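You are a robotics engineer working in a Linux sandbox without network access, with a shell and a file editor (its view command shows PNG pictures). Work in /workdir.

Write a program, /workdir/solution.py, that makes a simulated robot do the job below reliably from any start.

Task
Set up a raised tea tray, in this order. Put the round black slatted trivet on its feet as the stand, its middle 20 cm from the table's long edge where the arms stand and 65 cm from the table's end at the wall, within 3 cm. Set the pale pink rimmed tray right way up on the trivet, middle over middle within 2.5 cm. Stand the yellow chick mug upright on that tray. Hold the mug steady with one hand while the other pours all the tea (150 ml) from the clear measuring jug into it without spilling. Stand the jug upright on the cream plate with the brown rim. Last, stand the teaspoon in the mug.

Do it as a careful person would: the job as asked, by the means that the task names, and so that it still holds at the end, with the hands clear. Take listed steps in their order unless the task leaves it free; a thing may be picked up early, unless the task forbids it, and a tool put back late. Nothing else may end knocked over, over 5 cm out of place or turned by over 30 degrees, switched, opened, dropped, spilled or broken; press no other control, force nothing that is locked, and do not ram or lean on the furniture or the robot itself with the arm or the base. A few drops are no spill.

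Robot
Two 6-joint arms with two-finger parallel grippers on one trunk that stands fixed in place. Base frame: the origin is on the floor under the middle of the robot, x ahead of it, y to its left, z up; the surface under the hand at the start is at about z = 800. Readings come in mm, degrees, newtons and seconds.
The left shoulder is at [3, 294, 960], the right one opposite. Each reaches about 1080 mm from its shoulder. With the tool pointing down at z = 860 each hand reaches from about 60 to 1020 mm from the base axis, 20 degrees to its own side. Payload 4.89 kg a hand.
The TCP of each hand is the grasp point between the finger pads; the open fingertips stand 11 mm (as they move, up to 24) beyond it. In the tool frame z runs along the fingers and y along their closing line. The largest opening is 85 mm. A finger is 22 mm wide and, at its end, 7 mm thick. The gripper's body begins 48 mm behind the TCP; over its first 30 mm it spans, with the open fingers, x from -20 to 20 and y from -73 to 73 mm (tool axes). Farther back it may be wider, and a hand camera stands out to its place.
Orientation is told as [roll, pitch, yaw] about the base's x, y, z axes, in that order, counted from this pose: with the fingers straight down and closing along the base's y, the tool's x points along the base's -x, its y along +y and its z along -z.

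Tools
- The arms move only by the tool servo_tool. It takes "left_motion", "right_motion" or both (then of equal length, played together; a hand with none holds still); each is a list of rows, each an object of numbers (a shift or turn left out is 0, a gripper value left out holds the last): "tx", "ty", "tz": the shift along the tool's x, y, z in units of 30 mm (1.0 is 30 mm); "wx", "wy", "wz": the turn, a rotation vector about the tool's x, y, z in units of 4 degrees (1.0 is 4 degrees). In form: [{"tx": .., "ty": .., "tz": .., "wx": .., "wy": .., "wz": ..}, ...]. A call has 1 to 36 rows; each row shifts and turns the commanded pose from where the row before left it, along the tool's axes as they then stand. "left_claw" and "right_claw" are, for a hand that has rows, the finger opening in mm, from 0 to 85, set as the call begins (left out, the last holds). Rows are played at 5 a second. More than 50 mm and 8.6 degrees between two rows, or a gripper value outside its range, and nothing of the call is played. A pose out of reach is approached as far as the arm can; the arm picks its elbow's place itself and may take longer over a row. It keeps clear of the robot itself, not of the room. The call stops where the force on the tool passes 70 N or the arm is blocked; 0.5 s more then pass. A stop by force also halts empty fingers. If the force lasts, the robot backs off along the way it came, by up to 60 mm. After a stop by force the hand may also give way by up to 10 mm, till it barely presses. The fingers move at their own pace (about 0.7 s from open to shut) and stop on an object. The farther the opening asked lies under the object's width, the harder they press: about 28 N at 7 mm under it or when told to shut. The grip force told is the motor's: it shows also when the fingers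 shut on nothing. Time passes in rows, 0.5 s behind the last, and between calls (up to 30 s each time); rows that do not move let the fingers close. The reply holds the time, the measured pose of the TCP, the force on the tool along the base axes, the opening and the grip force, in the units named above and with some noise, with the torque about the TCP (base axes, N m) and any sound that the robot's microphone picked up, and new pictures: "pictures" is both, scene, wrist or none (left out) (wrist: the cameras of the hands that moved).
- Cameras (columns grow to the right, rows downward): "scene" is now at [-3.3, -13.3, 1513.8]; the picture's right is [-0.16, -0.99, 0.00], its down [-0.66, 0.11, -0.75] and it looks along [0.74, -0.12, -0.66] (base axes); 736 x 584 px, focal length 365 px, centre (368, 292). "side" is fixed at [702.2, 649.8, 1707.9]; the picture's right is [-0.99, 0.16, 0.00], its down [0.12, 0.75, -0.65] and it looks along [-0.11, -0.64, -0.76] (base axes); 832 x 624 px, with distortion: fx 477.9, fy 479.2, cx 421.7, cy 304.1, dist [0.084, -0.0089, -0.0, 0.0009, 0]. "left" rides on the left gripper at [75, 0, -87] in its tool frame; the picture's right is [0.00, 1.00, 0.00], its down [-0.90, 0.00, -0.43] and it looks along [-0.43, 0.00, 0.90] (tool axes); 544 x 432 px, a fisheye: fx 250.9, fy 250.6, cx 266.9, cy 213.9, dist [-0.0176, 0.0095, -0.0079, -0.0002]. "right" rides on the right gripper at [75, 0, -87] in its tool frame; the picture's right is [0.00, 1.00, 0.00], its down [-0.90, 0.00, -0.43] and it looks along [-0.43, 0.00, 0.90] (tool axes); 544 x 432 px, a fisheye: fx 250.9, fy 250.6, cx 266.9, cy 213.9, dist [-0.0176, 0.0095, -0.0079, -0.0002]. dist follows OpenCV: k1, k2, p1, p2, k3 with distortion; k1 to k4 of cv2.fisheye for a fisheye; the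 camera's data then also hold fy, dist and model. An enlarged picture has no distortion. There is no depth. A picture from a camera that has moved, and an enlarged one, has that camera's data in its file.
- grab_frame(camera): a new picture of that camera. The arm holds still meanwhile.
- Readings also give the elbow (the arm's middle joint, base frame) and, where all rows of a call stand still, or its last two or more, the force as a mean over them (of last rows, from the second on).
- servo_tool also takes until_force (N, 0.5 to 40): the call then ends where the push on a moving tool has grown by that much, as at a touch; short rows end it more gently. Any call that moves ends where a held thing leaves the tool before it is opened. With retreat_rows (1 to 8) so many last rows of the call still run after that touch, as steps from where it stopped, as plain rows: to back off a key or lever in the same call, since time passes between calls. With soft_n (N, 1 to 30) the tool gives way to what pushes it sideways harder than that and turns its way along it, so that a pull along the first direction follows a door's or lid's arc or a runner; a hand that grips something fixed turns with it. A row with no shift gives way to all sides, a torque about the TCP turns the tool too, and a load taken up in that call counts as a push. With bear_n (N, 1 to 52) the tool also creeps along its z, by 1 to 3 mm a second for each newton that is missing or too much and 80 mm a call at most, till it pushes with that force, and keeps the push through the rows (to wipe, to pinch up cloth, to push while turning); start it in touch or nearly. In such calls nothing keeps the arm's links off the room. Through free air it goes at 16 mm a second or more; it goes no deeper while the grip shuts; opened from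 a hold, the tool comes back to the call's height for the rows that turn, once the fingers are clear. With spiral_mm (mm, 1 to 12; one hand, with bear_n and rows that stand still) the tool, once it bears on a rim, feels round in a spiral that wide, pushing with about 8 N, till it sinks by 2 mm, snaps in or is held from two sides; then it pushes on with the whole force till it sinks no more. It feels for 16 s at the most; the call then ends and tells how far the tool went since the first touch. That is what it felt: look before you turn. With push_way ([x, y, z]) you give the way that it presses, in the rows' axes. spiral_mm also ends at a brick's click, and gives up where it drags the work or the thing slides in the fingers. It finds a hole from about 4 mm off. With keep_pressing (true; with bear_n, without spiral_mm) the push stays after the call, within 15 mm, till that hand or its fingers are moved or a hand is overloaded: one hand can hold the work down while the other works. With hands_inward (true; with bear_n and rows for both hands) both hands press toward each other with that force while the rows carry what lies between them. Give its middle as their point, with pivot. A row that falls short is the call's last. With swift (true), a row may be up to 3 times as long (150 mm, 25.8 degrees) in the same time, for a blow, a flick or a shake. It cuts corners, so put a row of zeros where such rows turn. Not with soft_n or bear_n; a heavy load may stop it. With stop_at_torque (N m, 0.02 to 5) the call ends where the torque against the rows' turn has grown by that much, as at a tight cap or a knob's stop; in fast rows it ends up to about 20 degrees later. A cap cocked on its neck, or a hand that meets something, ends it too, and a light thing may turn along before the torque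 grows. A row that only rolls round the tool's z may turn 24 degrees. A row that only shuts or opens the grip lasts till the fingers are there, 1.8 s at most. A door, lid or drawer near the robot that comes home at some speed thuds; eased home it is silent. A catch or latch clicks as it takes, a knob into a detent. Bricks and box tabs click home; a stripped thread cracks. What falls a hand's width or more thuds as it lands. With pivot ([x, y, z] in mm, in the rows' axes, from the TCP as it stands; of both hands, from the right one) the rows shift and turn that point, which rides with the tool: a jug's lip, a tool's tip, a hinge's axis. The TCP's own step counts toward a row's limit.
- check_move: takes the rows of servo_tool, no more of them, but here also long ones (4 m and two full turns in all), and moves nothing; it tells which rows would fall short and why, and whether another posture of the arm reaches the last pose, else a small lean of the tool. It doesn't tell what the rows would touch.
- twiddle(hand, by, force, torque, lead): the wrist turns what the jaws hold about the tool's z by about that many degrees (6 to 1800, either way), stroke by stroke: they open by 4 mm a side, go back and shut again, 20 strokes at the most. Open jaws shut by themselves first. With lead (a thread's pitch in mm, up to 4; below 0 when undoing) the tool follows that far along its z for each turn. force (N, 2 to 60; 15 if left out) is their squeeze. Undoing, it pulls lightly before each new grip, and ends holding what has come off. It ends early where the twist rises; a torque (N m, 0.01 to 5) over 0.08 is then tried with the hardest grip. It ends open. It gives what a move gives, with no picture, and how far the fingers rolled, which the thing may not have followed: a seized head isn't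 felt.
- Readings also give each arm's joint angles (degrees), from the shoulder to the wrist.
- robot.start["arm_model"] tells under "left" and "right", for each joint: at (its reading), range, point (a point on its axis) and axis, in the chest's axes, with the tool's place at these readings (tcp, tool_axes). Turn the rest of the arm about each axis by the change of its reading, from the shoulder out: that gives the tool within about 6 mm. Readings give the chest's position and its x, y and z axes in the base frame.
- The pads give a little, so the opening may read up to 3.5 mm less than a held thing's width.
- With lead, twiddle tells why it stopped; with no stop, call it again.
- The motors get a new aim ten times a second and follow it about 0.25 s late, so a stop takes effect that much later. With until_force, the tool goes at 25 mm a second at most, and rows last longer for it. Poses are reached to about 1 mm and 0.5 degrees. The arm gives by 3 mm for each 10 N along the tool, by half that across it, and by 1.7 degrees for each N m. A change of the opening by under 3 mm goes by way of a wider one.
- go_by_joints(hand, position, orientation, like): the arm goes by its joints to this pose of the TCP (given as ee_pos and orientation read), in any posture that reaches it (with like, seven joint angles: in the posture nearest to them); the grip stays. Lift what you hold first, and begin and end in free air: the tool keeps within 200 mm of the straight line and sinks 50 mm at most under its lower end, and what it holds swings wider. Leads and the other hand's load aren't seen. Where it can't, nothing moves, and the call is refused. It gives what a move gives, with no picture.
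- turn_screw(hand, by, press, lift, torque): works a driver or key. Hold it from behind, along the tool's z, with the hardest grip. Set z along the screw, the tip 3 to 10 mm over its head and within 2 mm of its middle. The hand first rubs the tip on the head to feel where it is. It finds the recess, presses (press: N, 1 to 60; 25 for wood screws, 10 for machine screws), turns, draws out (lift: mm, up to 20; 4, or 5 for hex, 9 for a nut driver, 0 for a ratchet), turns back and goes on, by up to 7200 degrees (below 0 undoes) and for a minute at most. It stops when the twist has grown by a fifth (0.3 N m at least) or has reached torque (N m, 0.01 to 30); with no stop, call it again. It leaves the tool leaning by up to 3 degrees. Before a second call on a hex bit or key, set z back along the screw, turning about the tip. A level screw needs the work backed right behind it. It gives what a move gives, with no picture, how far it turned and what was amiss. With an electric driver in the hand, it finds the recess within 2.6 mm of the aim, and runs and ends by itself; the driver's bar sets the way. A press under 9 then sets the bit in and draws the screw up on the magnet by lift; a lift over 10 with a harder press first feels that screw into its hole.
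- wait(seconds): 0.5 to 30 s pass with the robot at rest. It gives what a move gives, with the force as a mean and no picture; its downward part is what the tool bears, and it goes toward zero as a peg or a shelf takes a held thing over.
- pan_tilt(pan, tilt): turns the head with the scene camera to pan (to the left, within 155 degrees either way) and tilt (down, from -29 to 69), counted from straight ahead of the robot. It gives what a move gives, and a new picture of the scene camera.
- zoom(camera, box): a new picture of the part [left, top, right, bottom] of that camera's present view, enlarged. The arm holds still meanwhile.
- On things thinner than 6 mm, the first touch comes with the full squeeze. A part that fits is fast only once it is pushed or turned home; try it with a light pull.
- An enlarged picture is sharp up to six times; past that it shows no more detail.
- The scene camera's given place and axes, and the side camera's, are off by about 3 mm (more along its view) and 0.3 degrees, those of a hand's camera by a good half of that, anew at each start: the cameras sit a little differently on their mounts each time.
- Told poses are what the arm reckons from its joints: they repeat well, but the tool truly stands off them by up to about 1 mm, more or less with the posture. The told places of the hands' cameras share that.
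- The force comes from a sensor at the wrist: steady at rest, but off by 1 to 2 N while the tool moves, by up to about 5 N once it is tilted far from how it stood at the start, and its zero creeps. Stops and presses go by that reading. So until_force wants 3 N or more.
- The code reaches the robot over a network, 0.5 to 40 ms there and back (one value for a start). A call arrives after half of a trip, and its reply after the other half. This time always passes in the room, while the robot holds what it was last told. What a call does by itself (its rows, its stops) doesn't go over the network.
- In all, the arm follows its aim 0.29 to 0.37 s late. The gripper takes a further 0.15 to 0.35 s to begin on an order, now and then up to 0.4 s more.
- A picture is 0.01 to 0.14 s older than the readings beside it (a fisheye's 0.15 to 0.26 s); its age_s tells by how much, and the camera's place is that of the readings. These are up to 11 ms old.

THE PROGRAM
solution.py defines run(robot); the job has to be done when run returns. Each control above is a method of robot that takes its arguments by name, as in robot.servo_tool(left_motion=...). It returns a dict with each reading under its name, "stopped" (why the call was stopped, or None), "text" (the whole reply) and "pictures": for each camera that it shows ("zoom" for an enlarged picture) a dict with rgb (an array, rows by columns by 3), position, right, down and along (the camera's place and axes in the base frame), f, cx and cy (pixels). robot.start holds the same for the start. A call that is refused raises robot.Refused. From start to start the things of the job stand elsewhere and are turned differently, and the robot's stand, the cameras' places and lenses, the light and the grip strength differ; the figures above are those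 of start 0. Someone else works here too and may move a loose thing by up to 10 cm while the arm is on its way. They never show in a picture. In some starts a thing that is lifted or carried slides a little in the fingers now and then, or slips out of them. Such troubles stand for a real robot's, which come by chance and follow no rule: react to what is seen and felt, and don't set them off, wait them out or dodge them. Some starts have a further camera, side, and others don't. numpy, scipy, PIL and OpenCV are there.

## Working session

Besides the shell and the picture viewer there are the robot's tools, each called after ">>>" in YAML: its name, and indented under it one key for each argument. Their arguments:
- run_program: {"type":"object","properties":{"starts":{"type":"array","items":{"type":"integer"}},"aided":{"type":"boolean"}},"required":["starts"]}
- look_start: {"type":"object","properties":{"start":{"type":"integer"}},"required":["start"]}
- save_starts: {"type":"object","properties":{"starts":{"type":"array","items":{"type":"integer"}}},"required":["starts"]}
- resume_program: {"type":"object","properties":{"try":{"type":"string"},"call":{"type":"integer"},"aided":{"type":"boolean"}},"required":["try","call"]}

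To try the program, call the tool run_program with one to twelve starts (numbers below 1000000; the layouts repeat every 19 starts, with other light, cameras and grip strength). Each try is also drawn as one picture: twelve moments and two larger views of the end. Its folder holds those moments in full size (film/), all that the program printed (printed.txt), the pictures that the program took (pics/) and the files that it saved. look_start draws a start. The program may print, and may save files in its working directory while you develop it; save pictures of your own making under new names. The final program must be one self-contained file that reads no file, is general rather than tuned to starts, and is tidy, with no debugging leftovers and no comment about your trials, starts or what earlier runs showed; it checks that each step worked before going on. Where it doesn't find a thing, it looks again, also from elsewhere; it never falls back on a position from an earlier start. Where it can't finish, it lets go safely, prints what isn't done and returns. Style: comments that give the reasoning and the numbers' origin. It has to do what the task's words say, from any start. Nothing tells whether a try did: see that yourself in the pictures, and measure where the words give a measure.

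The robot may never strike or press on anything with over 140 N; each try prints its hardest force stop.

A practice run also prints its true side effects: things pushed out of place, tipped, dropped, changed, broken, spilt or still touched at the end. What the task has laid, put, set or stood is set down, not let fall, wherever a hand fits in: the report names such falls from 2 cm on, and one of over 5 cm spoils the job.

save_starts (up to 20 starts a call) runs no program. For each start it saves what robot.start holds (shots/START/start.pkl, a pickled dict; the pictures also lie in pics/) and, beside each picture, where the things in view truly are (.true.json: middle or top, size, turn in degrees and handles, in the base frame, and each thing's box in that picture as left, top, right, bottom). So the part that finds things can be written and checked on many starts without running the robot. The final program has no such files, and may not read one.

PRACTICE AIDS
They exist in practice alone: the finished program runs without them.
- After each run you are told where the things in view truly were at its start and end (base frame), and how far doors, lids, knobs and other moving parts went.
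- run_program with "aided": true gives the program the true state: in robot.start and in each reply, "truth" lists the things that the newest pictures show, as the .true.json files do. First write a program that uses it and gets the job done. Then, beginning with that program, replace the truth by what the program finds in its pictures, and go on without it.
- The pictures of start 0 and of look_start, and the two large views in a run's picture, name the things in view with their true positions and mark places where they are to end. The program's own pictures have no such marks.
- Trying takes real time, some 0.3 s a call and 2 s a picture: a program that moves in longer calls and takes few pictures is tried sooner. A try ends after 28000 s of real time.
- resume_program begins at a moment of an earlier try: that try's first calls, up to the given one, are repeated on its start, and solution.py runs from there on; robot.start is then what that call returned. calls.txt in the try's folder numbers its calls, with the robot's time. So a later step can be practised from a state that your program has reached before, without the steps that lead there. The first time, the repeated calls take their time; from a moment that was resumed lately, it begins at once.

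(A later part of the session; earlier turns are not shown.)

View /workdir/runs/013_start0/film.png

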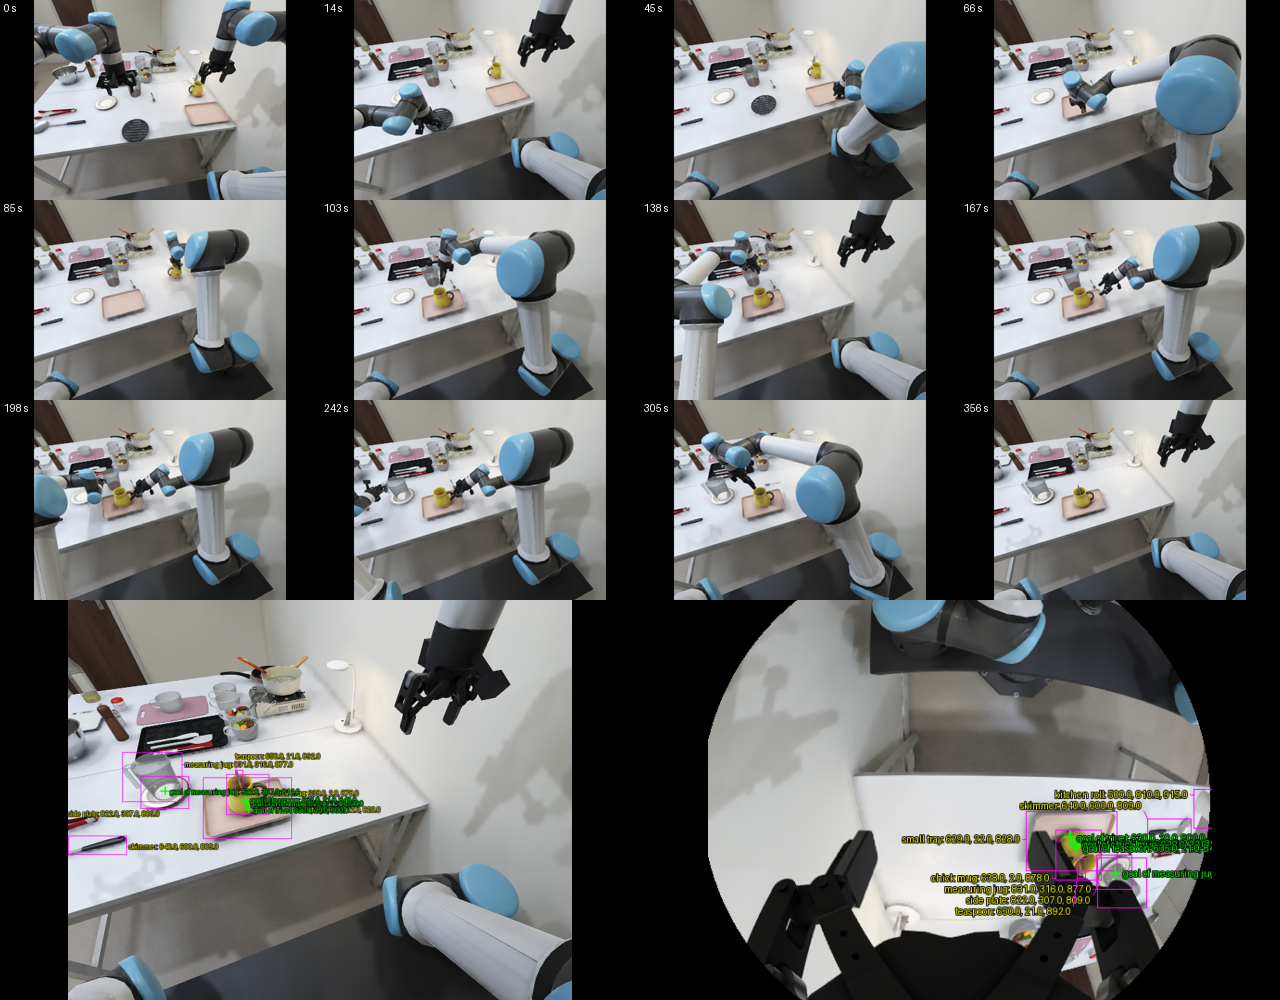

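```bash
cd /workdir; cut -c1-230 runs/013_start0/log.txt | sed 's/_step//'
```

```text
  1    3.5 survey>clear_view>park>travel l n14 [300.2, 450.0, 1270.2] [-0.1, -0.1, 0.0] F[0.6, -0.6, 0.0] M[0.08, 0.09, 0.01] gap 85.1 0.0
        trivet ([508.0, 70.0, 809.0], -96.0, 0, [800.0, 818.0])
        small tray ([579.0, -463.0, 810.0], 90.0, 0, [800.0, 820.0])
        chick mug ([819.0, -469.0, 857.0], 176.0, 0, [800.0, 914.0])
        measuring jug ([893.0, 63.0, 872.0], -176.0, 0, [800.0, 945.0])
        side plate ([822.0, 307.0, 809.0], 27.0, 0, [800.0, 818.0])
        teaspoon ([838.0, -85.0, 807.0], -176.0, 0, [800.0, 814.0])
  2    5.6 survey>clear_view>park>travel r n7 [300.2, -349.7, 1269.7] [0.0, -0.1, 0.0] F[0.2, -0.7, -0.3] M[0.1, 0.01, 0.0] gap 85.1 0.1
  3    6.8 survey>find_table
  4    6.8 survey>find_table>zoom
  5    6.8 survey>find_table>zoom
  6    6.8 survey>find_table>zoom
  7   11.4 trivet>inspect>travel l n18 [556.9, 69.9, 993.9] [-0.1, 15.5, 0.2] F[0.1, -0.4, 0.1] M[0.01, 0.02, -0.01] gap 85.1 0.1
  8   11.4 trivet>inspect>measure
  9   13.6 trivet>push_trivet>travel l n7 [410.6, 110.1, 890.5] [0.0, 0.0, -22.3] F[0.4, -0.1, 0.4] M[0.01, 0.07, 0.01] gap 85.1 0.1
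 10   13.6 trivet>push_trivet>confirm>measure
 11   15.6 trivet>push_trivet>go l n6 [410.9, 110.1, 850.1] [0.0, 0.1, -22.3] F[-0.2, 0.1, 1.0] M[-0.02, -0.03, 0.02] gap 85.1 0.0
 12   18.3 trivet>push_trivet>feel>go l n10 [410.5, 110.1, 819.8] [0.0, 0.1, -22.3] F[0.2, -0.4, 0.8] M[0.05, 0.01, 0.01] gap 85.1 0.0
 13   25.4 trivet>push_trivet>go l n32 [545.8, 54.4, 819.9] [0.0, 0.1, -22.3] F[-1.3, 0.9, 0.8] M[-0.06, 0.01, 0.02] gap 85.1 0.3
        trivet ([628.0, 21.0, 809.0], -95.0, 0, [800.0, 818.0])
 14   27.7 trivet>push_trivet>go l n8 [536.8, 58.0, 889.7] [0.0, 0.1, -22.3] F[-0.2, -0.2, -0.2] M[0.03, -0.04, 0.01] gap 85.1 0.1
 15   30.4 trivet>inspect>travel l n10 [672.2, 44.2, 993.7] [-0.2, 15.3, 30.0] F[-0.5, -0.1, 0.2] M[-0.02, -0.09, 0.0] gap 85.1 0.1
        carrot piece ([1089.0, -46.0, 852.0], -152.0, 22, [824.0, 881.0])
        shiitake mushroom ([1086.0, -78.0, 870.0], 58.0, 30, [851.0, 889.0])
 16   30.4 trivet>inspect>measure
 17   33.8 tray>inspect>travel r n13 [621.8, -438.7, 1036.0] [0.0, 15.7, 30.0] F[-0.1, -0.9, 0.6] M[0.16, -0.07, -0.04] gap 85.1 0.1
        class card ([1006.0, -553.0, 859.0], 105.0, 14, [816.0, 902.0])
 18   33.8 tray>inspect>measure
 19   38.6 tray>move>park>travel l n20 [300.6, 449.9, 1270.1] [-0.2, -0.1, 0.0] F[0.2, -0.2, 0.0] M[0.03, 0.0, 0.0] gap 85.1 0.1
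 20   42.0 tray>move>take>close_on>travel r n13 [458.0, -462.9, 898.9] [-14.9, -0.2, 89.8] F[-0.1, -1.1, -1.1] M[0.14, -0.01, 0.04] gap 85.1 0.1
 21   42.0 tray>move>take>close_on>confirm>measure
 22   44.7 tray>move>take>close_on r n6 [457.8, -463.1, 898.9] [-14.9, -0.2, 89.8] F[-0.4, -0.1, -1.1] M[0.0, -0.03, 0.02] gap 21.5 0.1
 23   46.4 tray>move>take>close_on>go r n5 [466.0, -463.0, 869.2] [-14.9, -0.2, 89.8] F[-0.3, -0.2, -0.9] M[0.01, -0.05, 0.03] gap 21.5 0.1
 24   49.7 tray>move>take>close_on>feel>go r n13 [475.3, -463.5, 831.0] [-14.9, -0.2, 89.8] F[0.2, -0.4, 0.1] M[0.03, 0.06, 0.03] gap 21.5 0.0
 25   53.0 tray>move>take>close_on>set_fingers r n8 [475.3, -463.5, 830.9] [-14.9, -0.1, 89.8] F[-0.8, -0.6, 0.3] M[-0.05, -0.07, 0.0] gap 3.3 23.3
        small tray ([580.0, -463.0, 810.0], 90.0, 0, [800.0, 820.0])
 26   59.5 tray>move>set_down>carry r n29 [524.7, 20.6, 860.8] [-15.1, -0.3, 90.2] F[-0.2, -0.2, -1.5] M[0.02, 0.01, 0.07] gap 3.3 24.0
        small tray ([628.0, 22.0, 834.0], 90.0, 4, [817.0, 850.0])
 27   61.4 tray>move>set_down>feel>go r n8 [524.9, 21.0, 849.0] [-15.2, -0.2, 90.2] F[-0.6, -0.5, -0.4] M[0.01, -0.15, 0.01] gap 3.3 23.5 STOP stopped in row 7 (right hand): the force on the tool changed by as much as was ask
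        small tray ([629.0, 22.0, 828.0], 90.0, 0, [818.0, 838.0])
 28   64.1 tray>move>set_down>let_go>set_fingers r n8 [524.8, 21.0, 849.0] [-15.2, -0.2, 90.2] F[-0.4, -0.2, -1.1] M[0.0, -0.06, 0.04] gap 21.8 0.1
 29   66.2 tray>move>set_down>let_go>go r n7 [506.0, 20.2, 916.8] [-15.2, -0.2, 90.2] F[-0.4, -0.3, -0.3] M[0.04, -0.04, 0.01] gap 21.8 0.0
 30   68.5 tray>inspect>travel r n8 [603.5, 63.4, 1054.0] [0.3, 15.7, 119.8] F[-0.6, -0.6, 0.5] M[0.11, -0.05, 0.02] gap 84.7 0.0
 31   68.5 tray>inspect>measure
 32   72.5 mug>inspect>travel r n16 [801.7, -443.3, 1010.5] [0.3, 15.3, 119.8] F[-0.1, -0.2, 0.2] M[0.03, 0.02, 0.0] gap 84.7 0.1
        desk lamp ([1017.0, -555.0, 970.0], 90.0, 0, [800.0, 1141.0])
 33   72.5 mug>inspect>measure
 34   74.8 mug>move>take>close_on>travel r n6 [783.6, -463.9, 979.9] [0.3, 20.1, 98.7] F[-0.2, -0.9, 0.5] M[0.15, 0.04, -0.02] gap 84.7 0.2
 35   74.8 mug>move>take>close_on>confirm>measure
 36   77.6 mug>move>take>close_on r n6 [783.6, -464.0, 979.8] [0.4, 20.1, 98.3] F[0.6, -1.7, 0.5] M[0.26, 0.14, -0.03] gap 35.9 0.0
 37   79.3 mug>move>take>close_on>go r n5 [785.3, -473.9, 951.6] [0.4, 20.1, 98.3] F[0.5, -1.0, 0.4] M[0.15, 0.1, -0.02] gap 35.9 0.1
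 38   82.6 mug>move>take>close_on>feel>go r n13 [787.2, -487.3, 914.2] [0.4, 20.1, 98.3] F[0.1, -0.8, 0.9] M[0.15, 0.06, 0.0] gap 35.9 0.1
 39   85.5 mug>move>take>close_on>set_fingers r n8 [787.3, -487.3, 914.4] [0.0, 20.0, 98.2] F[0.3, -0.8, 1.3] M[0.19, -0.13, -0.02] gap 7.0 27.7
        chick mug ([817.0, -469.0, 857.0], 175.0, 0, [800.0, 914.0])
 40   91.0 mug>move>set_down>carry r n24 [732.4, -189.6, 946.1] [0.0, 20.2, -2.0] F[0.8, -1.3, -4.0] M[0.32, 0.08, -0.1] gap 6.7 27.9
        chick mug ([744.0, -219.0, 887.0], 76.0, 4, [824.0, 949.0])
        mesh strainer ([1113.0, -132.0, 874.0], -93.0, 37, [784.0, 963.0])
        shiitake mushroom ([1122.0, -74.0, 857.0], 77.0, 37, [829.0, 886.0])
        courgette piece ([1115.0, -68.0, 824.0], 117.0, 163, [804.0, 844.0])
        vegetable cup ([1116.0, -32.0, 838.0], 92.0, 0, [800.0, 875.0])
        courgette piece ([1121.0, -25.0, 857.0], -27.0, 74, [829.0, 885.0])
        shiitake mushroom ([1116.0, -14.0, 827.0], -58.0, 168, [811.0, 844.0])
 41   96.5 mug>move>set_down>carry r n24 [666.9, 10.6, 946.7] [-0.2, 19.9, -100.2] F[0.1, -0.9, -4.5] M[0.12, -0.15, 0.03] gap 6.7 27.7
        chick mug ([636.0, 3.0, 887.0], -22.0, 3, [825.0, 950.0])
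        shiitake mushroom ([1086.0, -78.0, 870.0], 58.0, 30, [851.0, 889.0])
 42   98.2 mug>move>set_down>feel>go r n8 [666.5, 10.3, 939.1] [-0.3, 19.8, -100.2] F[-0.9, -0.3, -3.8] M[0.03, -0.18, 0.01] gap 6.7 28.0 STOP stopped in row 6 (right hand): the force on the tool changed by as much as was ask
        chick mug ([635.0, 2.0, 880.0], -22.0, 3, [818.0, 942.0])
 43  101.1 mug>move>set_down>let_go>set_fingers r n8 [666.5, 10.2, 939.1] [-0.3, 19.8, -100.2] F[-0.5, -0.3, -0.8] M[0.06, -0.1, 0.0] gap 35.9 0.0
        chick mug ([638.0, 2.0, 878.0], -23.0, 0, [821.0, 935.0])
 44  103.2 mug>move>set_down>let_go>go r n7 [662.8, -12.8, 1005.0] [-0.3, 19.8, -100.3] F[-0.7, -0.2, -1.6] M[0.1, -0.12, -0.04] gap 35.9 0.1
 45  104.7 mug>inspect>travel r n4 [628.8, -26.4, 1031.7] [0.2, 15.7, -90.0] F[0.6, -0.6, -1.2] M[0.13, 0.08, 0.03] gap 85.1 0.2
 46  104.7 mug>inspect>measure
 47  109.7 pour>inspect>travel l n21 [797.4, 263.2, 993.9] [0.0, 15.3, -120.0] F[0.3, 0.3, -0.6] M[-0.01, 0.04, 0.01] gap 85.1 0.0
        probe thermometer ([1080.0, 260.0, 813.0], 86.0, 1, [803.0, 822.0])
        spatula ([1097.0, 238.0, 809.0], 85.0, 3, [802.0, 816.0])
        spatula ([1149.0, 249.0, 810.0], 88.0, 3, [802.0, 818.0])
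        skimmer ([640.0, 600.0, 809.0], 90.0, 0, [800.0, 819.0])
        tongs ([745.0, 665.0, 815.0], 93.0, 0, [800.0, 830.0])
        slim spatula ([1205.0, 290.0, 808.0], 89.0, 0, [803.0, 813.0])
        utensil tray ([1202.0, 241.0, 808.0], 90.0, 0, [800.0, 816.0])
 48  109.7 pour>inspect>measure
        spatula ([1097.0, 238.0, 809.0], 85.0, 3, [802.0, 816.0])
        spatula ([1149.0, 249.0, 810.0], 88.0, 3, [802.0, 818.0])
 49  112.8 pour>inspect>travel l n11 [859.6, 62.5, 1062.0] [0.2, 15.7, -180.0] F[0.0, 0.2, 0.1] M[-0.01, 0.0, -0.01] gap 85.1 0.1
        shiitake mushroom ([1116.0, -14.0, 827.0], -58.0, 168, [811.0, 844.0])
        shiitake mushroom ([1122.0, -74.0, 857.0], 77.0, 37, [829.0, 886.0])
        courgette piece ([1115.0, -68.0, 824.0], 117.0, 163, [804.0, 844.0])
        shiitake mushroom ([1144.0, -42.0, 834.0], -82.0, 38, [811.0, 857.0])
 50  112.8 pour>inspect>measure
        shiitake mushroom ([1086.0, -78.0, 870.0], 58.0, 30, [851.0, 889.0])
        courgette piece ([1121.0, -25.0, 857.0], -27.0, 74, [829.0, 885.0])
        shiitake mushroom ([1116.0, -14.0, 827.0], -58.0, 168, [811.0, 844.0])
        shiitake mushroom ([1122.0, -74.0, 857.0], 77.0, 37, [829.0, 886.0])
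        courgette piece ([1115.0, -68.0, 824.0], 117.0, 163, [804.0, 844.0])
        shiitake mushroom ([1144.0, -42.0, 834.0], -82.0, 38, [811.0, 857.0])
 51  119.2 pour>clear_view>park>travel l n28 [300.4, 449.2, 1269.8] [-0.3, 0.2, 0.1] F[0.3, 0.3, 0.0] M[-0.04, 0.03, -0.01] gap 85.1 0.0
 52  123.3 pour>clear_view>park>travel r n17 [298.6, -348.6, 1269.3] [-0.2, -0.1, -0.1] F[0.7, -0.4, -0.7] M[0.05, 0.13, 0.0] gap 85.1 0.1
 53  129.7 pour>move_to_hand>move>take>close_on>travel l n25 [855.9, 23.2, 1011.8] [4.0, -10.2, -41.7] F[0.4, 0.2, 0.9] M[-0.02, 0.08, -0.02] gap 85.1 0.0
        shiitake mushroom ([1086.0, -78.0, 870.0], 58.0, 30, [851.0, 889.0])
        courgette piece ([1121.0, -25.0, 857.0], -27.0, 74, [829.0, 885.0])
        shiitake mushroom ([1116.0, -14.0, 827.0], -58.0, 168, [811.0, 844.0])
        shiitake mushroom ([1122.0, -74.0, 857.0], 77.0, 37, [829.0, 886.0])
        courgette piece ([1115.0, -68.0, 824.0], 117.0, 163, [804.0, 844.0])
        shiitake mushroom ([1144.0, -42.0, 834.0], -82.0, 38, [811.0, 857.0])
 54  129.7 pour>move_to_hand>move>take>close_on>confirm>measure
        shiitake mushroom ([1086.0, -78.0, 870.0], 58.0, 30, [851.0, 889.0])
        courgette piece ([1121.0, -25.0, 857.0], -27.0, 74, [829.0, 885.0])
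        shiitake mushroom ([1116.0, -14.0, 827.0], -58.0, 168, [811.0, 844.0])
        shiitake mushroom ([1122.0, -74.0, 857.0], 77.0, 37, [829.0, 886.0])
        courgette piece ([1115.0, -68.0, 824.0], 117.0, 163, [804.0, 844.0])
        shiitake mushroom ([1144.0, -42.0, 834.0], -82.0, 38, [811.0, 857.0])
 55  132.7 pour>move_to_hand>move>take>close_on l n6 [855.8, 23.4, 1011.5] [3.9, -10.2, -41.7] F[-0.1, 0.4, 1.0] M[-0.04, 0.0, -0.03] gap 36.3 0.1
        shiitake mushroom ([1086.0, -78.0, 870.0], 58.0, 30, [851.0, 889.0])
        courgette piece ([1121.0, -25.0, 857.0], -27.0, 74, [829.0, 885.0])
        shiitake mushroom ([1116.0, -14.0, 827.0], -58.0, 168, [811.0, 844.0])
        shiitake mushroom ([1122.0, -74.0, 857.0], 77.0, 37, [829.0, 886.0])
        courgette piece ([1115.0, -68.0, 824.0], 117.0, 163, [804.0, 844.0])
        shiitake mushroom ([1144.0, -42.0, 834.0], -82.0, 38, [811.0, 857.0])
 56  134.4 pour>move_to_hand>move>take>close_on>go l n5 [861.4, 21.4, 981.9] [3.9, -10.2, -41.7] F[0.2, 0.6, 1.2] M[-0.05, 0.07, 0.0] gap 36.3 0.1
        shiitake mushroom ([1086.0, -78.0, 870.0], 58.0, 30, [851.0, 889.0])
        courgette piece ([1121.0, -25.0, 857.0], -27.0, 74, [829.0, 885.0])
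        shiitake mushroom ([1116.0, -14.0, 827.0], -58.0, 168, [811.0, 844.0])
        shiitake mushroom ([1122.0, -74.0, 857.0], 77.0, 37, [829.0, 886.0])
        courgette piece ([1115.0, -68.0, 824.0], 117.0, 163, [804.0, 844.0])
        shiitake mushroom ([1144.0, -42.0, 834.0], -82.0, 38, [811.0, 857.0])
 57  137.7 pour>move_to_hand>move>take>close_on>feel>go l n13 [867.9, 19.2, 942.7] [3.9, -10.2, -41.7] F[-0.3, 0.2, 0.3] M[-0.02, -0.05, 0.02] gap 36.3 0.1
        shiitake mushroom ([1086.0, -78.0, 870.0], 58.0, 30, [851.0, 889.0])
        courgette piece ([1121.0, -25.0, 857.0], -27.0, 74, [829.0, 885.0])
        shiitake mushroom ([1116.0, -14.0, 827.0], -58.0, 168, [811.0, 844.0])
        shiitake mushroom ([1122.0, -74.0, 857.0], 77.0, 37, [829.0, 886.0])
        courgette piece ([1115.0, -68.0, 824.0], 117.0, 163, [804.0, 844.0])
        shiitake mushroom ([1144.0, -42.0, 834.0], -82.0, 38, [811.0, 857.0])
 58  140.6 pour>move_to_hand>move>take>close_on>set_fingers l n8 [867.9, 19.3, 942.9] [3.8, -10.2, -41.6] F[-0.1, 0.4, 1.3] M[-0.07, 0.01, 0.0] gap 5.2 26.4
        measuring jug ([893.0, 61.0, 873.0], -178.0, 1, [799.0, 947.0])
        shiitake mushroom ([1086.0, -78.0, 870.0], 58.0, 30, [851.0, 889.0])
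        courgette piece ([1121.0, -25.0, 857.0], -27.0, 74, [829.0, 885.0])
        shiitake mushroom ([1116.0, -14.0, 827.0], -58.0, 168, [811.0, 844.0])
        shiitake mushroom ([1122.0, -74.0, 857.0], 77.0, 37, [829.0, 886.0])
        courgette piece ([1115.0, -68.0, 824.0], 117.0, 163, [804.0, 844.0])
        shiitake mushroom ([1144.0, -42.0, 834.0], -82.0, 38, [811.0, 857.0])
 59  145.9 pour>move_to_hand>move>set_down>carry l n23 [807.9, 104.9, 954.3] [4.3, -9.9, -135.8] F[-0.5, 0.3, -1.9] M[0.09, 0.04, 0.03] gap 5.2 26.5
        measuring jug ([848.0, 76.0, 885.0], 88.0, 1, [811.0, 959.0])
        spatula ([1097.0, 238.0, 809.0], 85.0, 3, [802.0, 816.0])
        shiitake mushroom ([1086.0, -78.0, 870.0], 58.0, 30, [851.0, 889.0])
        shiitake mushroom ([1116.0, -14.0, 827.0], -58.0, 168, [811.0, 844.0])
        courgette piece ([1121.0, -25.0, 857.0], -27.0, 74, [829.0, 885.0])
        shiitake mushroom ([1122.0, -74.0, 857.0], 77.0, 37, [829.0, 886.0])
        courgette piece ([1115.0, -68.0, 824.0], 117.0, 163, [804.0, 844.0])
 60  147.8 pour>move_to_hand>move>set_down>feel>go l n8 [807.6, 105.4, 942.5] [4.4, -9.9, -135.7] F[-0.5, -0.5, -0.6] M[0.17, 0.05, 0.03] gap 5.2 26.0 STOP stopped in row 7 (left hand): the force on the tool changed by as muc
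        measuring jug ([848.0, 77.0, 873.0], 88.0, 1, [799.0, 948.0])
        shiitake mushroom ([1086.0, -78.0, 870.0], 58.0, 30, [851.0, 889.0])
        shiitake mushroom ([1116.0, -14.0, 827.0], -58.0, 168, [811.0, 844.0])
        courgette piece ([1121.0, -25.0, 857.0], -27.0, 74, [829.0, 885.0])
        shiitake mushroom ([1122.0, -74.0, 857.0], 77.0, 37, [829.0, 886.0])
        courgette piece ([1115.0, -68.0, 824.0], 117.0, 163, [804.0, 844.0])
 61  150.7 pour>move_to_hand>move>set_down>let_go>set_fingers l n8 [807.6, 105.4, 942.5] [4.3, -10.0, -135.7] F[-0.2, -0.3, 1.1] M[0.05, -0.04, 0.01] gap 35.9 0.2
        measuring jug ([849.0, 77.0, 872.0], 89.0, 0, [800.0, 945.0])
        shiitake mushroom ([1086.0, -78.0, 870.0], 58.0, 30, [851.0, 889.0])
        shiitake mushroom ([1116.0, -14.0, 827.0], -58.0, 168, [811.0, 844.0])
        courgette piece ([1121.0, -25.0, 857.0], -27.0, 74, [829.0, 885.0])
        shiitake mushroom ([1122.0, -74.0, 857.0], 77.0, 37, [829.0, 886.0])
        courgette piece ([1115.0, -68.0, 824.0], 117.0, 163, [804.0, 844.0])
 62  152.8 pour>move_to_hand>move>set_down>let_go>go l n7 [812.5, 117.9, 1011.8] [4.3, -9.9, -135.7] F[-0.5, 0.2, 0.7] M[-0.05, -0.1, 0.0] gap 35.9 0.1
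        shiitake mushroom ([1086.0, -78.0, 870.0], 58.0, 30, [851.0, 889.0])
        courgette piece ([1121.0, -25.0, 857.0], -27.0, 74, [829.0, 885.0])
        shiitake mushroom ([1116.0, -14.0, 827.0], -58.0, 168, [811.0, 844.0])
< truncated lines 168-288 >
...7.0], -58.0, 168, [811.0, 844.0])
        courgette piece ([1115.0, -68.0, 824.0], 117.0, 163, [804.0, 844.0])
        shiitake mushroom ([1144.0, -42.0, 834.0], -82.0, 38, [811.0, 857.0])
102  266.3 spoon>inspect>measure
        shiitake mushroom ([1086.0, -78.0, 870.0], 58.0, 30, [851.0, 889.0])
        courgette piece ([1121.0, -25.0, 857.0], -27.0, 74, [829.0, 885.0])
        shiitake mushroom ([1122.0, -74.0, 857.0], 77.0, 37, [829.0, 886.0])
        shiitake mushroom ([1116.0, -14.0, 827.0], -58.0, 168, [811.0, 844.0])
        courgette piece ([1115.0, -68.0, 824.0], 117.0, 163, [804.0, 844.0])
        shiitake mushroom ([1144.0, -42.0, 834.0], -82.0, 38, [811.0, 857.0])
103  271.3 spoon>move_to_hand>move>take>close_on>travel r n19 [861.6, -83.4, 894.0] [-0.4, 0.1, 3.9] F[0.7, -1.1, -0.3] M[0.15, 0.12, 0.0] gap 85.1 0.1
        shiitake mushroom ([1086.0, -78.0, 870.0], 58.0, 30, [851.0, 889.0])
        shiitake mushroom ([1122.0, -74.0, 857.0], 77.0, 37, [829.0, 886.0])
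        courgette piece ([1121.0, -25.0, 857.0], -27.0, 74, [829.0, 885.0])
        shiitake mushroom ([1116.0, -14.0, 827.0], -58.0, 168, [811.0, 844.0])
        shiitake mushroom ([1144.0, -42.0, 834.0], -82.0, 38, [811.0, 857.0])
104  271.3 spoon>move_to_hand>move>take>close_on>confirm>measure
        shiitake mushroom ([1086.0, -78.0, 870.0], 58.0, 30, [851.0, 889.0])
        shiitake mushroom ([1122.0, -74.0, 857.0], 77.0, 37, [829.0, 886.0])
        courgette piece ([1115.0, -68.0, 824.0], 117.0, 163, [804.0, 844.0])
        courgette piece ([1121.0, -25.0, 857.0], -27.0, 74, [829.0, 885.0])
        shiitake mushroom ([1116.0, -14.0, 827.0], -58.0, 168, [811.0, 844.0])
        shiitake mushroom ([1144.0, -42.0, 834.0], -82.0, 38, [811.0, 857.0])
105  274.2 spoon>move_to_hand>move>take>close_on r n6 [861.7, -83.6, 893.2] [-0.4, 0.1, 3.9] F[0.7, -1.2, 0.6] M[0.17, 0.1, 0.0] gap 28.1 0.1
        shiitake mushroom ([1086.0, -78.0, 870.0], 58.0, 30, [851.0, 889.0])
        shiitake mushroom ([1122.0, -74.0, 857.0], 77.0, 37, [829.0, 886.0])
        courgette piece ([1115.0, -68.0, 824.0], 117.0, 163, [804.0, 844.0])
        courgette piece ([1121.0, -25.0, 857.0], -27.0, 74, [829.0, 885.0])
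        shiitake mushroom ([1116.0, -14.0, 827.0], -58.0, 168, [811.0, 844.0])
        shiitake mushroom ([1144.0, -42.0, 834.0], -82.0, 38, [811.0, 857.0])
106  276.1 spoon>move_to_hand>move>take>close_on>go r n6 [861.3, -83.6, 848.2] [-0.4, 0.1, 3.9] F[0.3, -0.6, -0.3] M[0.06, 0.05, 0.02] gap 28.1 0.1
        shiitake mushroom ([1086.0, -78.0, 870.0], 58.0, 30, [851.0, 889.0])
        courgette piece ([1115.0, -68.0, 824.0], 117.0, 163, [804.0, 844.0])
        shiitake mushroom ([1122.0, -74.0, 857.0], 77.0, 37, [829.0, 886.0])
        shiitake mushroom ([1116.0, -14.0, 827.0], -58.0, 168, [811.0, 844.0])
        courgette piece ([1121.0, -25.0, 857.0], -27.0, 74, [829.0, 885.0])
        shiitake mushroom ([1144.0, -42.0, 834.0], -82.0, 38, [811.0, 857.0])
107  278.6 spoon>move_to_hand>move>take>close_on>feel>go r n10 [861.6, -83.8, 824.1] [-0.3, 0.1, 3.9] F[0.2, -1.3, 0.2] M[0.19, 0.02, 0.01] gap 28.1 0.0 STOP stopped in row 10 (right hand): the force on the tool changed by as
        shiitake mushroom ([1086.0, -78.0, 870.0], 58.0, 30, [851.0, 889.0])
        courgette piece ([1115.0, -68.0, 824.0], 117.0, 163, [804.0, 844.0])
        shiitake mushroom ([1122.0, -74.0, 857.0], 77.0, 37, [829.0, 886.0])
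        shiitake mushroom ([1116.0, -14.0, 827.0], -58.0, 168, [811.0, 844.0])
        courgette piece ([1121.0, -25.0, 857.0], -27.0, 74, [829.0, 885.0])
        shiitake mushroom ([1144.0, -42.0, 834.0], -82.0, 38, [811.0, 857.0])
108  279.9 spoon>move_to_hand>move>take>close_on>go r n3 [861.6, -83.8, 824.2] [-0.4, 0.1, 3.9] F[0.2, -1.3, -0.3] M[0.19, 0.02, 0.01] gap 28.1 0.1
        shiitake mushroom ([1086.0, -78.0, 870.0], 58.0, 30, [851.0, 889.0])
        courgette piece ([1115.0, -68.0, 824.0], 117.0, 163, [804.0, 844.0])
        shiitake mushroom ([1122.0, -74.0, 857.0], 77.0, 37, [829.0, 886.0])
        shiitake mushroom ([1116.0, -14.0, 827.0], -58.0, 168, [811.0, 844.0])
        courgette piece ([1121.0, -25.0, 857.0], -27.0, 74, [829.0, 885.0])
        shiitake mushroom ([1144.0, -42.0, 834.0], -82.0, 38, [811.0, 857.0])
109  282.8 spoon>move_to_hand>move>take>close_on>set_fingers r n8 [861.5, -83.7, 824.6] [-0.4, 0.1, 3.9] F[0.2, -1.3, 0.9] M[0.17, 0.04, -0.01] gap 8.1 28.2
        teaspoon ([838.0, -85.0, 807.0], -176.0, 1, [800.0, 814.0])
        shiitake mushroom ([1086.0, -78.0, 870.0], 58.0, 30, [851.0, 889.0])
        courgette piece ([1115.0, -68.0, 824.0], 117.0, 163, [804.0, 844.0])
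        shiitake mushroom ([1122.0, -74.0, 857.0], 77.0, 37, [829.0, 886.0])
        shiitake mushroom ([1116.0, -14.0, 827.0], -58.0, 168, [811.0, 844.0])
        courgette piece ([1121.0, -25.0, 857.0], -27.0, 74, [829.0, 885.0])
        shiitake mushroom ([1144.0, -42.0, 834.0], -82.0, 38, [811.0, 857.0])
110  288.1 spoon>move_to_hand>move>set_down>carry r n23 [838.3, -110.0, 835.8] [-0.1, -0.1, -89.9] F[0.6, -0.5, -0.4] M[0.06, 0.09, 0.01] gap 8.1 27.1
        teaspoon ([838.0, -87.0, 818.0], 90.0, 1, [811.0, 826.0])
        shiitake mushroom ([1086.0, -78.0, 870.0], 58.0, 30, [851.0, 889.0])
        courgette piece ([1115.0, -68.0, 824.0], 117.0, 163, [804.0, 844.0])
        shiitake mushroom ([1122.0, -74.0, 857.0], 77.0, 37, [829.0, 886.0])
        shiitake mushroom ([1116.0, -14.0, 827.0], -58.0, 168, [811.0, 844.0])
        courgette piece ([1121.0, -25.0, 857.0], -27.0, 74, [829.0, 885.0])
        shiitake mushroom ([1144.0, -42.0, 834.0], -82.0, 38, [811.0, 857.0])
111  289.9 spoon>move_to_hand>move>set_down>feel>go r n8 [838.2, -109.9, 824.4] [-0.1, -0.1, -89.8] F[0.3, -1.1, 1.1] M[0.14, 0.05, 0.0] gap 8.1 27.6 STOP stopped in row 7 (right hand): the force on the tool changed by as muc
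        teaspoon ([838.0, -87.0, 807.0], 90.0, 2, [800.0, 815.0])
        shiitake mushroom ([1086.0, -78.0, 870.0], 58.0, 30, [851.0, 889.0])
        courgette piece ([1115.0, -68.0, 824.0], 117.0, 163, [804.0, 844.0])
        shiitake mushroom ([1122.0, -74.0, 857.0], 77.0, 37, [829.0, 886.0])
        shiitake mushroom ([1116.0, -14.0, 827.0], -58.0, 168, [811.0, 844.0])
        courgette piece ([1121.0, -25.0, 857.0], -27.0, 74, [829.0, 885.0])
        shiitake mushroom ([1144.0, -42.0, 834.0], -82.0, 38, [811.0, 857.0])
112  292.8 spoon>move_to_hand>move>set_down>let_go>set_fingers r n8 [838.2, -109.9, 824.4] [-0.1, -0.1, -89.8] F[0.3, -1.1, -0.2] M[0.14, 0.04, 0.01] gap 27.8 0.1
        teaspoon ([838.0, -87.0, 807.0], 90.0, 0, [800.0, 814.0])
        shiitake mushroom ([1086.0, -78.0, 870.0], 58.0, 30, [851.0, 889.0])
        courgette piece ([1115.0, -68.0, 824.0], 117.0, 163, [804.0, 844.0])
        shiitake mushroom ([1122.0, -74.0, 857.0], 77.0, 37, [829.0, 886.0])
        shiitake mushroom ([1116.0, -14.0, 827.0], -58.0, 168, [811.0, 844.0])
        courgette piece ([1121.0, -25.0, 857.0], -27.0, 74, [829.0, 885.0])
        shiitake mushroom ([1144.0, -42.0, 834.0], -82.0, 38, [811.0, 857.0])
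113  294.9 spoon>move_to_hand>move>set_down>let_go>go r n7 [838.0, -110.3, 895.1] [-0.1, -0.1, -89.8] F[0.0, -0.6, -0.9] M[0.08, -0.01, 0.0] gap 27.8 0.0
        shiitake mushroom ([1086.0, -78.0, 870.0], 58.0, 30, [851.0, 889.0])
        shiitake mushroom ([1122.0, -74.0, 857.0], 77.0, 37, [829.0, 886.0])
        courgette piece ([1115.0, -68.0, 824.0], 117.0, 163, [804.0, 844.0])
        courgette piece ([1121.0, -25.0, 857.0], -27.0, 74, [829.0, 885.0])
        shiitake mushroom ([1116.0, -14.0, 827.0], -58.0, 168, [811.0, 844.0])
        shiitake mushroom ([1144.0, -42.0, 834.0], -82.0, 38, [811.0, 857.0])
114  300.0 spoon>clear_view>park>travel r n22 [299.2, -350.7, 1269.0] [0.3, -0.1, -0.2] F[0.1, -0.8, -0.7] M[0.12, 0.03, 0.0] gap 85.1 0.2
115  305.0 spoon>inspect>travel r n21 [610.2, 62.1, 1031.0] [0.1, 15.5, 119.9] F[-0.5, -1.4, 0.4] M[0.21, -0.02, 0.03] gap 85.1 0.1
116  305.0 spoon>inspect>measure
117  307.5 spoon>inspect>travel r n9 [812.9, -43.1, 936.3] [0.1, 15.4, 119.9] F[-0.1, -0.7, 0.0] M[0.07, 0.03, 0.01] gap 85.1 0.0
        shiitake mushroom ([1086.0, -78.0, 870.0], 58.0, 30, [851.0, 889.0])
        shiitake mushroom ([1122.0, -74.0, 857.0], 77.0, 37, [829.0, 886.0])
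        shiitake mushroom ([1116.0, -14.0, 827.0], -58.0, 168, [811.0, 844.0])
        courgette piece ([1115.0, -68.0, 824.0], 117.0, 163, [804.0, 844.0])
        shiitake mushroom ([1144.0, -42.0, 834.0], -82.0, 38, [811.0, 857.0])
118  307.5 spoon>inspect>measure
        shiitake mushroom ([1086.0, -78.0, 870.0], 58.0, 30, [851.0, 889.0])
        courgette piece ([1121.0, -25.0, 857.0], -27.0, 74, [829.0, 885.0])
        shiitake mushroom ([1122.0, -74.0, 857.0], 77.0, 37, [829.0, 886.0])
        shiitake mushroom ([1116.0, -14.0, 827.0], -58.0, 168, [811.0, 844.0])
        courgette piece ([1115.0, -68.0, 824.0], 117.0, 163, [804.0, 844.0])
        shiitake mushroom ([1144.0, -42.0, 834.0], -82.0, 38, [811.0, 857.0])
119  315.1 spoon>take>close_on>travel r n34 [837.7, -177.8, 868.9] [0.0, 50.0, -90.0] F[-0.5, 0.0, -2.5] M[0.27, -0.08, -0.03] gap 85.1 0.0
        shiitake mushroom ([1086.0, -78.0, 870.0], 58.0, 30, [851.0, 889.0])
        shiitake mushroom ([1122.0, -74.0, 857.0], 77.0, 37, [829.0, 886.0])
        courgette piece ([1121.0, -25.0, 857.0], -27.0, 74, [829.0, 885.0])
        shiitake mushroom ([1116.0, -14.0, 827.0], -58.0, 168, [811.0, 844.0])
        shiitake mushroom ([1144.0, -42.0, 834.0], -82.0, 38, [811.0, 857.0])
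120  315.1 spoon>take>close_on>confirm>measure
        shiitake mushroom ([1086.0, -78.0, 870.0], 58.0, 30, [851.0, 889.0])
        courgette piece ([1115.0, -68.0, 824.0], 117.0, 163, [804.0, 844.0])
        shiitake mushroom ([1122.0, -74.0, 857.0], 77.0, 37, [829.0, 886.0])
        courgette piece ([1121.0, -25.0, 857.0], -27.0, 74, [829.0, 885.0])
        shiitake mushroom ([1116.0, -14.0, 827.0], -58.0, 168, [811.0, 844.0])
        shiitake mushroom ([1144.0, -42.0, 834.0], -82.0, 38, [811.0, 857.0])
121  318.1 spoon>take>close_on r n6 [837.6, -177.7, 869.0] [0.0, 50.0, -89.9] F[-0.3, 0.0, -1.8] M[0.18, -0.06, -0.01] gap 28.1 0.1
        shiitake mushroom ([1086.0, -78.0, 870.0], 58.0, 30, [851.0, 889.0])
        courgette piece ([1115.0, -68.0, 824.0], 117.0, 163, [804.0, 844.0])
        shiitake mushroom ([1122.0, -74.0, 857.0], 77.0, 37, [829.0, 886.0])
        courgette piece ([1121.0, -25.0, 857.0], -27.0, 74, [829.0, 885.0])
        shiitake mushroom ([1116.0, -14.0, 827.0], -58.0, 168, [811.0, 844.0])
        shiitake mushroom ([1144.0, -42.0, 834.0], -82.0, 38, [811.0, 857.0])
122  320.6 spoon>take>close_on>go r n9 [838.0, -123.4, 849.4] [0.0, 50.0, -89.9] F[0.4, -0.2, -1.5] M[0.17, -0.02, 0.08] gap 28.1 0.0
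        shiitake mushroom ([1086.0, -78.0, 870.0], 58.0, 30, [851.0, 889.0])
        courgette piece ([1115.0, -68.0, 824.0], 117.0, 163, [804.0, 844.0])
        shiitake mushroom ([1122.0, -74.0, 857.0], 77.0, 37, [829.0, 886.0])
        shiitake mushroom ([1116.0, -14.0, 827.0], -58.0, 168, [811.0, 844.0])
        courgette piece ([1121.0, -25.0, 857.0], -27.0, 74, [829.0, 885.0])
        shiitake mushroom ([1144.0, -42.0, 834.0], -82.0, 38, [811.0, 857.0])
123  323.1 spoon>take>close_on>feel>go r n10 [838.4, -123.0, 823.6] [0.0, 50.1, -89.9] F[-0.5, -0.1, 0.5] M[0.06, -0.1, -0.01] gap 28.1 0.0 STOP stopped in row 10 (right hand): the force on the tool changed by as much as was 
        shiitake mushroom ([1086.0, -78.0, 870.0], 58.0, 30, [851.0, 889.0])
        courgette piece ([1115.0, -68.0, 824.0], 117.0, 163, [804.0, 844.0])
        shiitake mushroom ([1122.0, -74.0, 857.0], 77.0, 37, [829.0, 886.0])
        shiitake mushroom ([1116.0, -14.0, 827.0], -58.0, 168, [811.0, 844.0])
        courgette piece ([1121.0, -25.0, 857.0], -27.0, 74, [829.0, 885.0])
        shiitake mushroom ([1144.0, -42.0, 834.0], -82.0, 38, [811.0, 857.0])
124  324.4 spoon>take>close_on>go r n3 [838.4, -123.0, 823.7] [0.0, 50.0, -89.9] F[-0.4, -0.4, -0.3] M[0.08, -0.08, 0.0] gap 28.1 0.1
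        shiitake mushroom ([1086.0, -78.0, 870.0], 58.0, 30, [851.0, 889.0])
        courgette piece ([1115.0, -68.0, 824.0], 117.0, 163, [804.0, 844.0])
        shiitake mushroom ([1122.0, -74.0, 857.0], 77.0, 37, [829.0, 886.0])
        shiitake mushroom ([1116.0, -14.0, 827.0], -58.0, 168, [811.0, 844.0])
        courgette piece ([1121.0, -25.0, 857.0], -27.0, 74, [829.0, 885.0])
        shiitake mushroom ([1144.0, -42.0, 834.0], -82.0, 38, [811.0, 857.0])
125  327.7 spoon>take>close_on>set_fingers r n8 [838.5, -123.1, 824.4] [0.0, 50.0, -89.9] F[-0.2, -0.4, -1.8] M[0.2, -0.06, 0.0] gap 7.8 27.6
        shiitake mushroom ([1086.0, -78.0, 870.0], 58.0, 30, [851.0, 889.0])
        courgette piece ([1115.0, -68.0, 824.0], 117.0, 163, [804.0, 844.0])
        shiitake mushroom ([1122.0, -74.0, 857.0], 77.0, 37, [829.0, 886.0])
        shiitake mushroom ([1116.0, -14.0, 827.0], -58.0, 168, [811.0, 844.0])
        courgette piece ([1121.0, -25.0, 857.0], -27.0, 74, [829.0, 885.0])
        shiitake mushroom ([1144.0, -42.0, 834.0], -82.0, 38, [811.0, 857.0])
126  329.6 spoon>go r n6 [837.9, -122.8, 863.8] [0.0, 50.0, -89.9] F[-0.6, -0.3, -2.2] M[0.22, -0.12, -0.06] gap 7.8 27.8
        teaspoon ([838.0, -87.0, 847.0], 90.0, 0, [839.0, 854.0])
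        shiitake mushroom ([1086.0, -78.0, 870.0], 58.0, 30, [851.0, 889.0])
        courgette piece ([1115.0, -68.0, 824.0], 117.0, 163, [804.0, 844.0])
        shiitake mushroom ([1122.0, -74.0, 857.0], 77.0, 37, [829.0, 886.0])
        shiitake mushroom ([1116.0, -14.0, 827.0], -58.0, 168, [811.0, 844.0])
        courgette piece ([1121.0, -25.0, 857.0], -27.0, 74, [829.0, 885.0])
        shiitake mushroom ([1144.0, -42.0, 834.0], -82.0, 38, [811.0, 857.0])
127  336.7 spoon>travel r n32 [630.3, 19.7, 1076.5] [0.0, -28.1, -0.2] F[-1.0, -1.3, -1.3] M[0.13, -0.11, 0.12] gap 7.8 28.0
        teaspoon ([640.0, 20.0, 1037.0], 180.0, 78, [967.0, 1107.0])
128  341.6 spoon>feel>go r n21 [630.7, 19.6, 1003.0] [0.0, -28.1, -0.2] F[-1.2, -0.5, -1.2] M[0.03, -0.14, 0.06] gap 7.8 27.6
        teaspoon ([640.0, 20.0, 964.0], 179.0, 78, [894.0, 1034.0])
129  346.5 spoon>feel>go r n21 [631.4, 19.7, 933.8] [0.0, -28.1, -0.2] F[-0.8, -0.9, -0.9] M[0.08, -0.15, 0.09] gap 7.8 27.9 STOP stopped in row 21 (right hand): the force on the tool changed by as much as was asked; the comm
        teaspoon ([640.0, 20.0, 895.0], 180.0, 78, [825.0, 964.0])
130  349.4 spoon>let_go>set_fingers r n8 [631.4, 19.7, 933.8] [0.0, -28.1, -0.2] F[-0.8, -0.7, -0.9] M[0.05, -0.1, 0.08] gap 28.5 0.1
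        teaspoon ([650.0, 21.0, 892.0], -178.0, 69, [824.0, 960.0])
131  351.5 spoon>let_go>go r n7 [598.1, 20.1, 995.3] [0.0, -28.1, -0.2] F[-0.6, -1.3, -1.4] M[0.11, -0.07, 0.11] gap 28.5 0.1
132  355.8 clear_view>park>travel r n18 [299.8, -349.5, 1269.4] [-0.1, -0.3, 0.2] F[-0.1, -0.4, 0.1] M[0.07, -0.02, 0.0] gap 85.1 0.1
```

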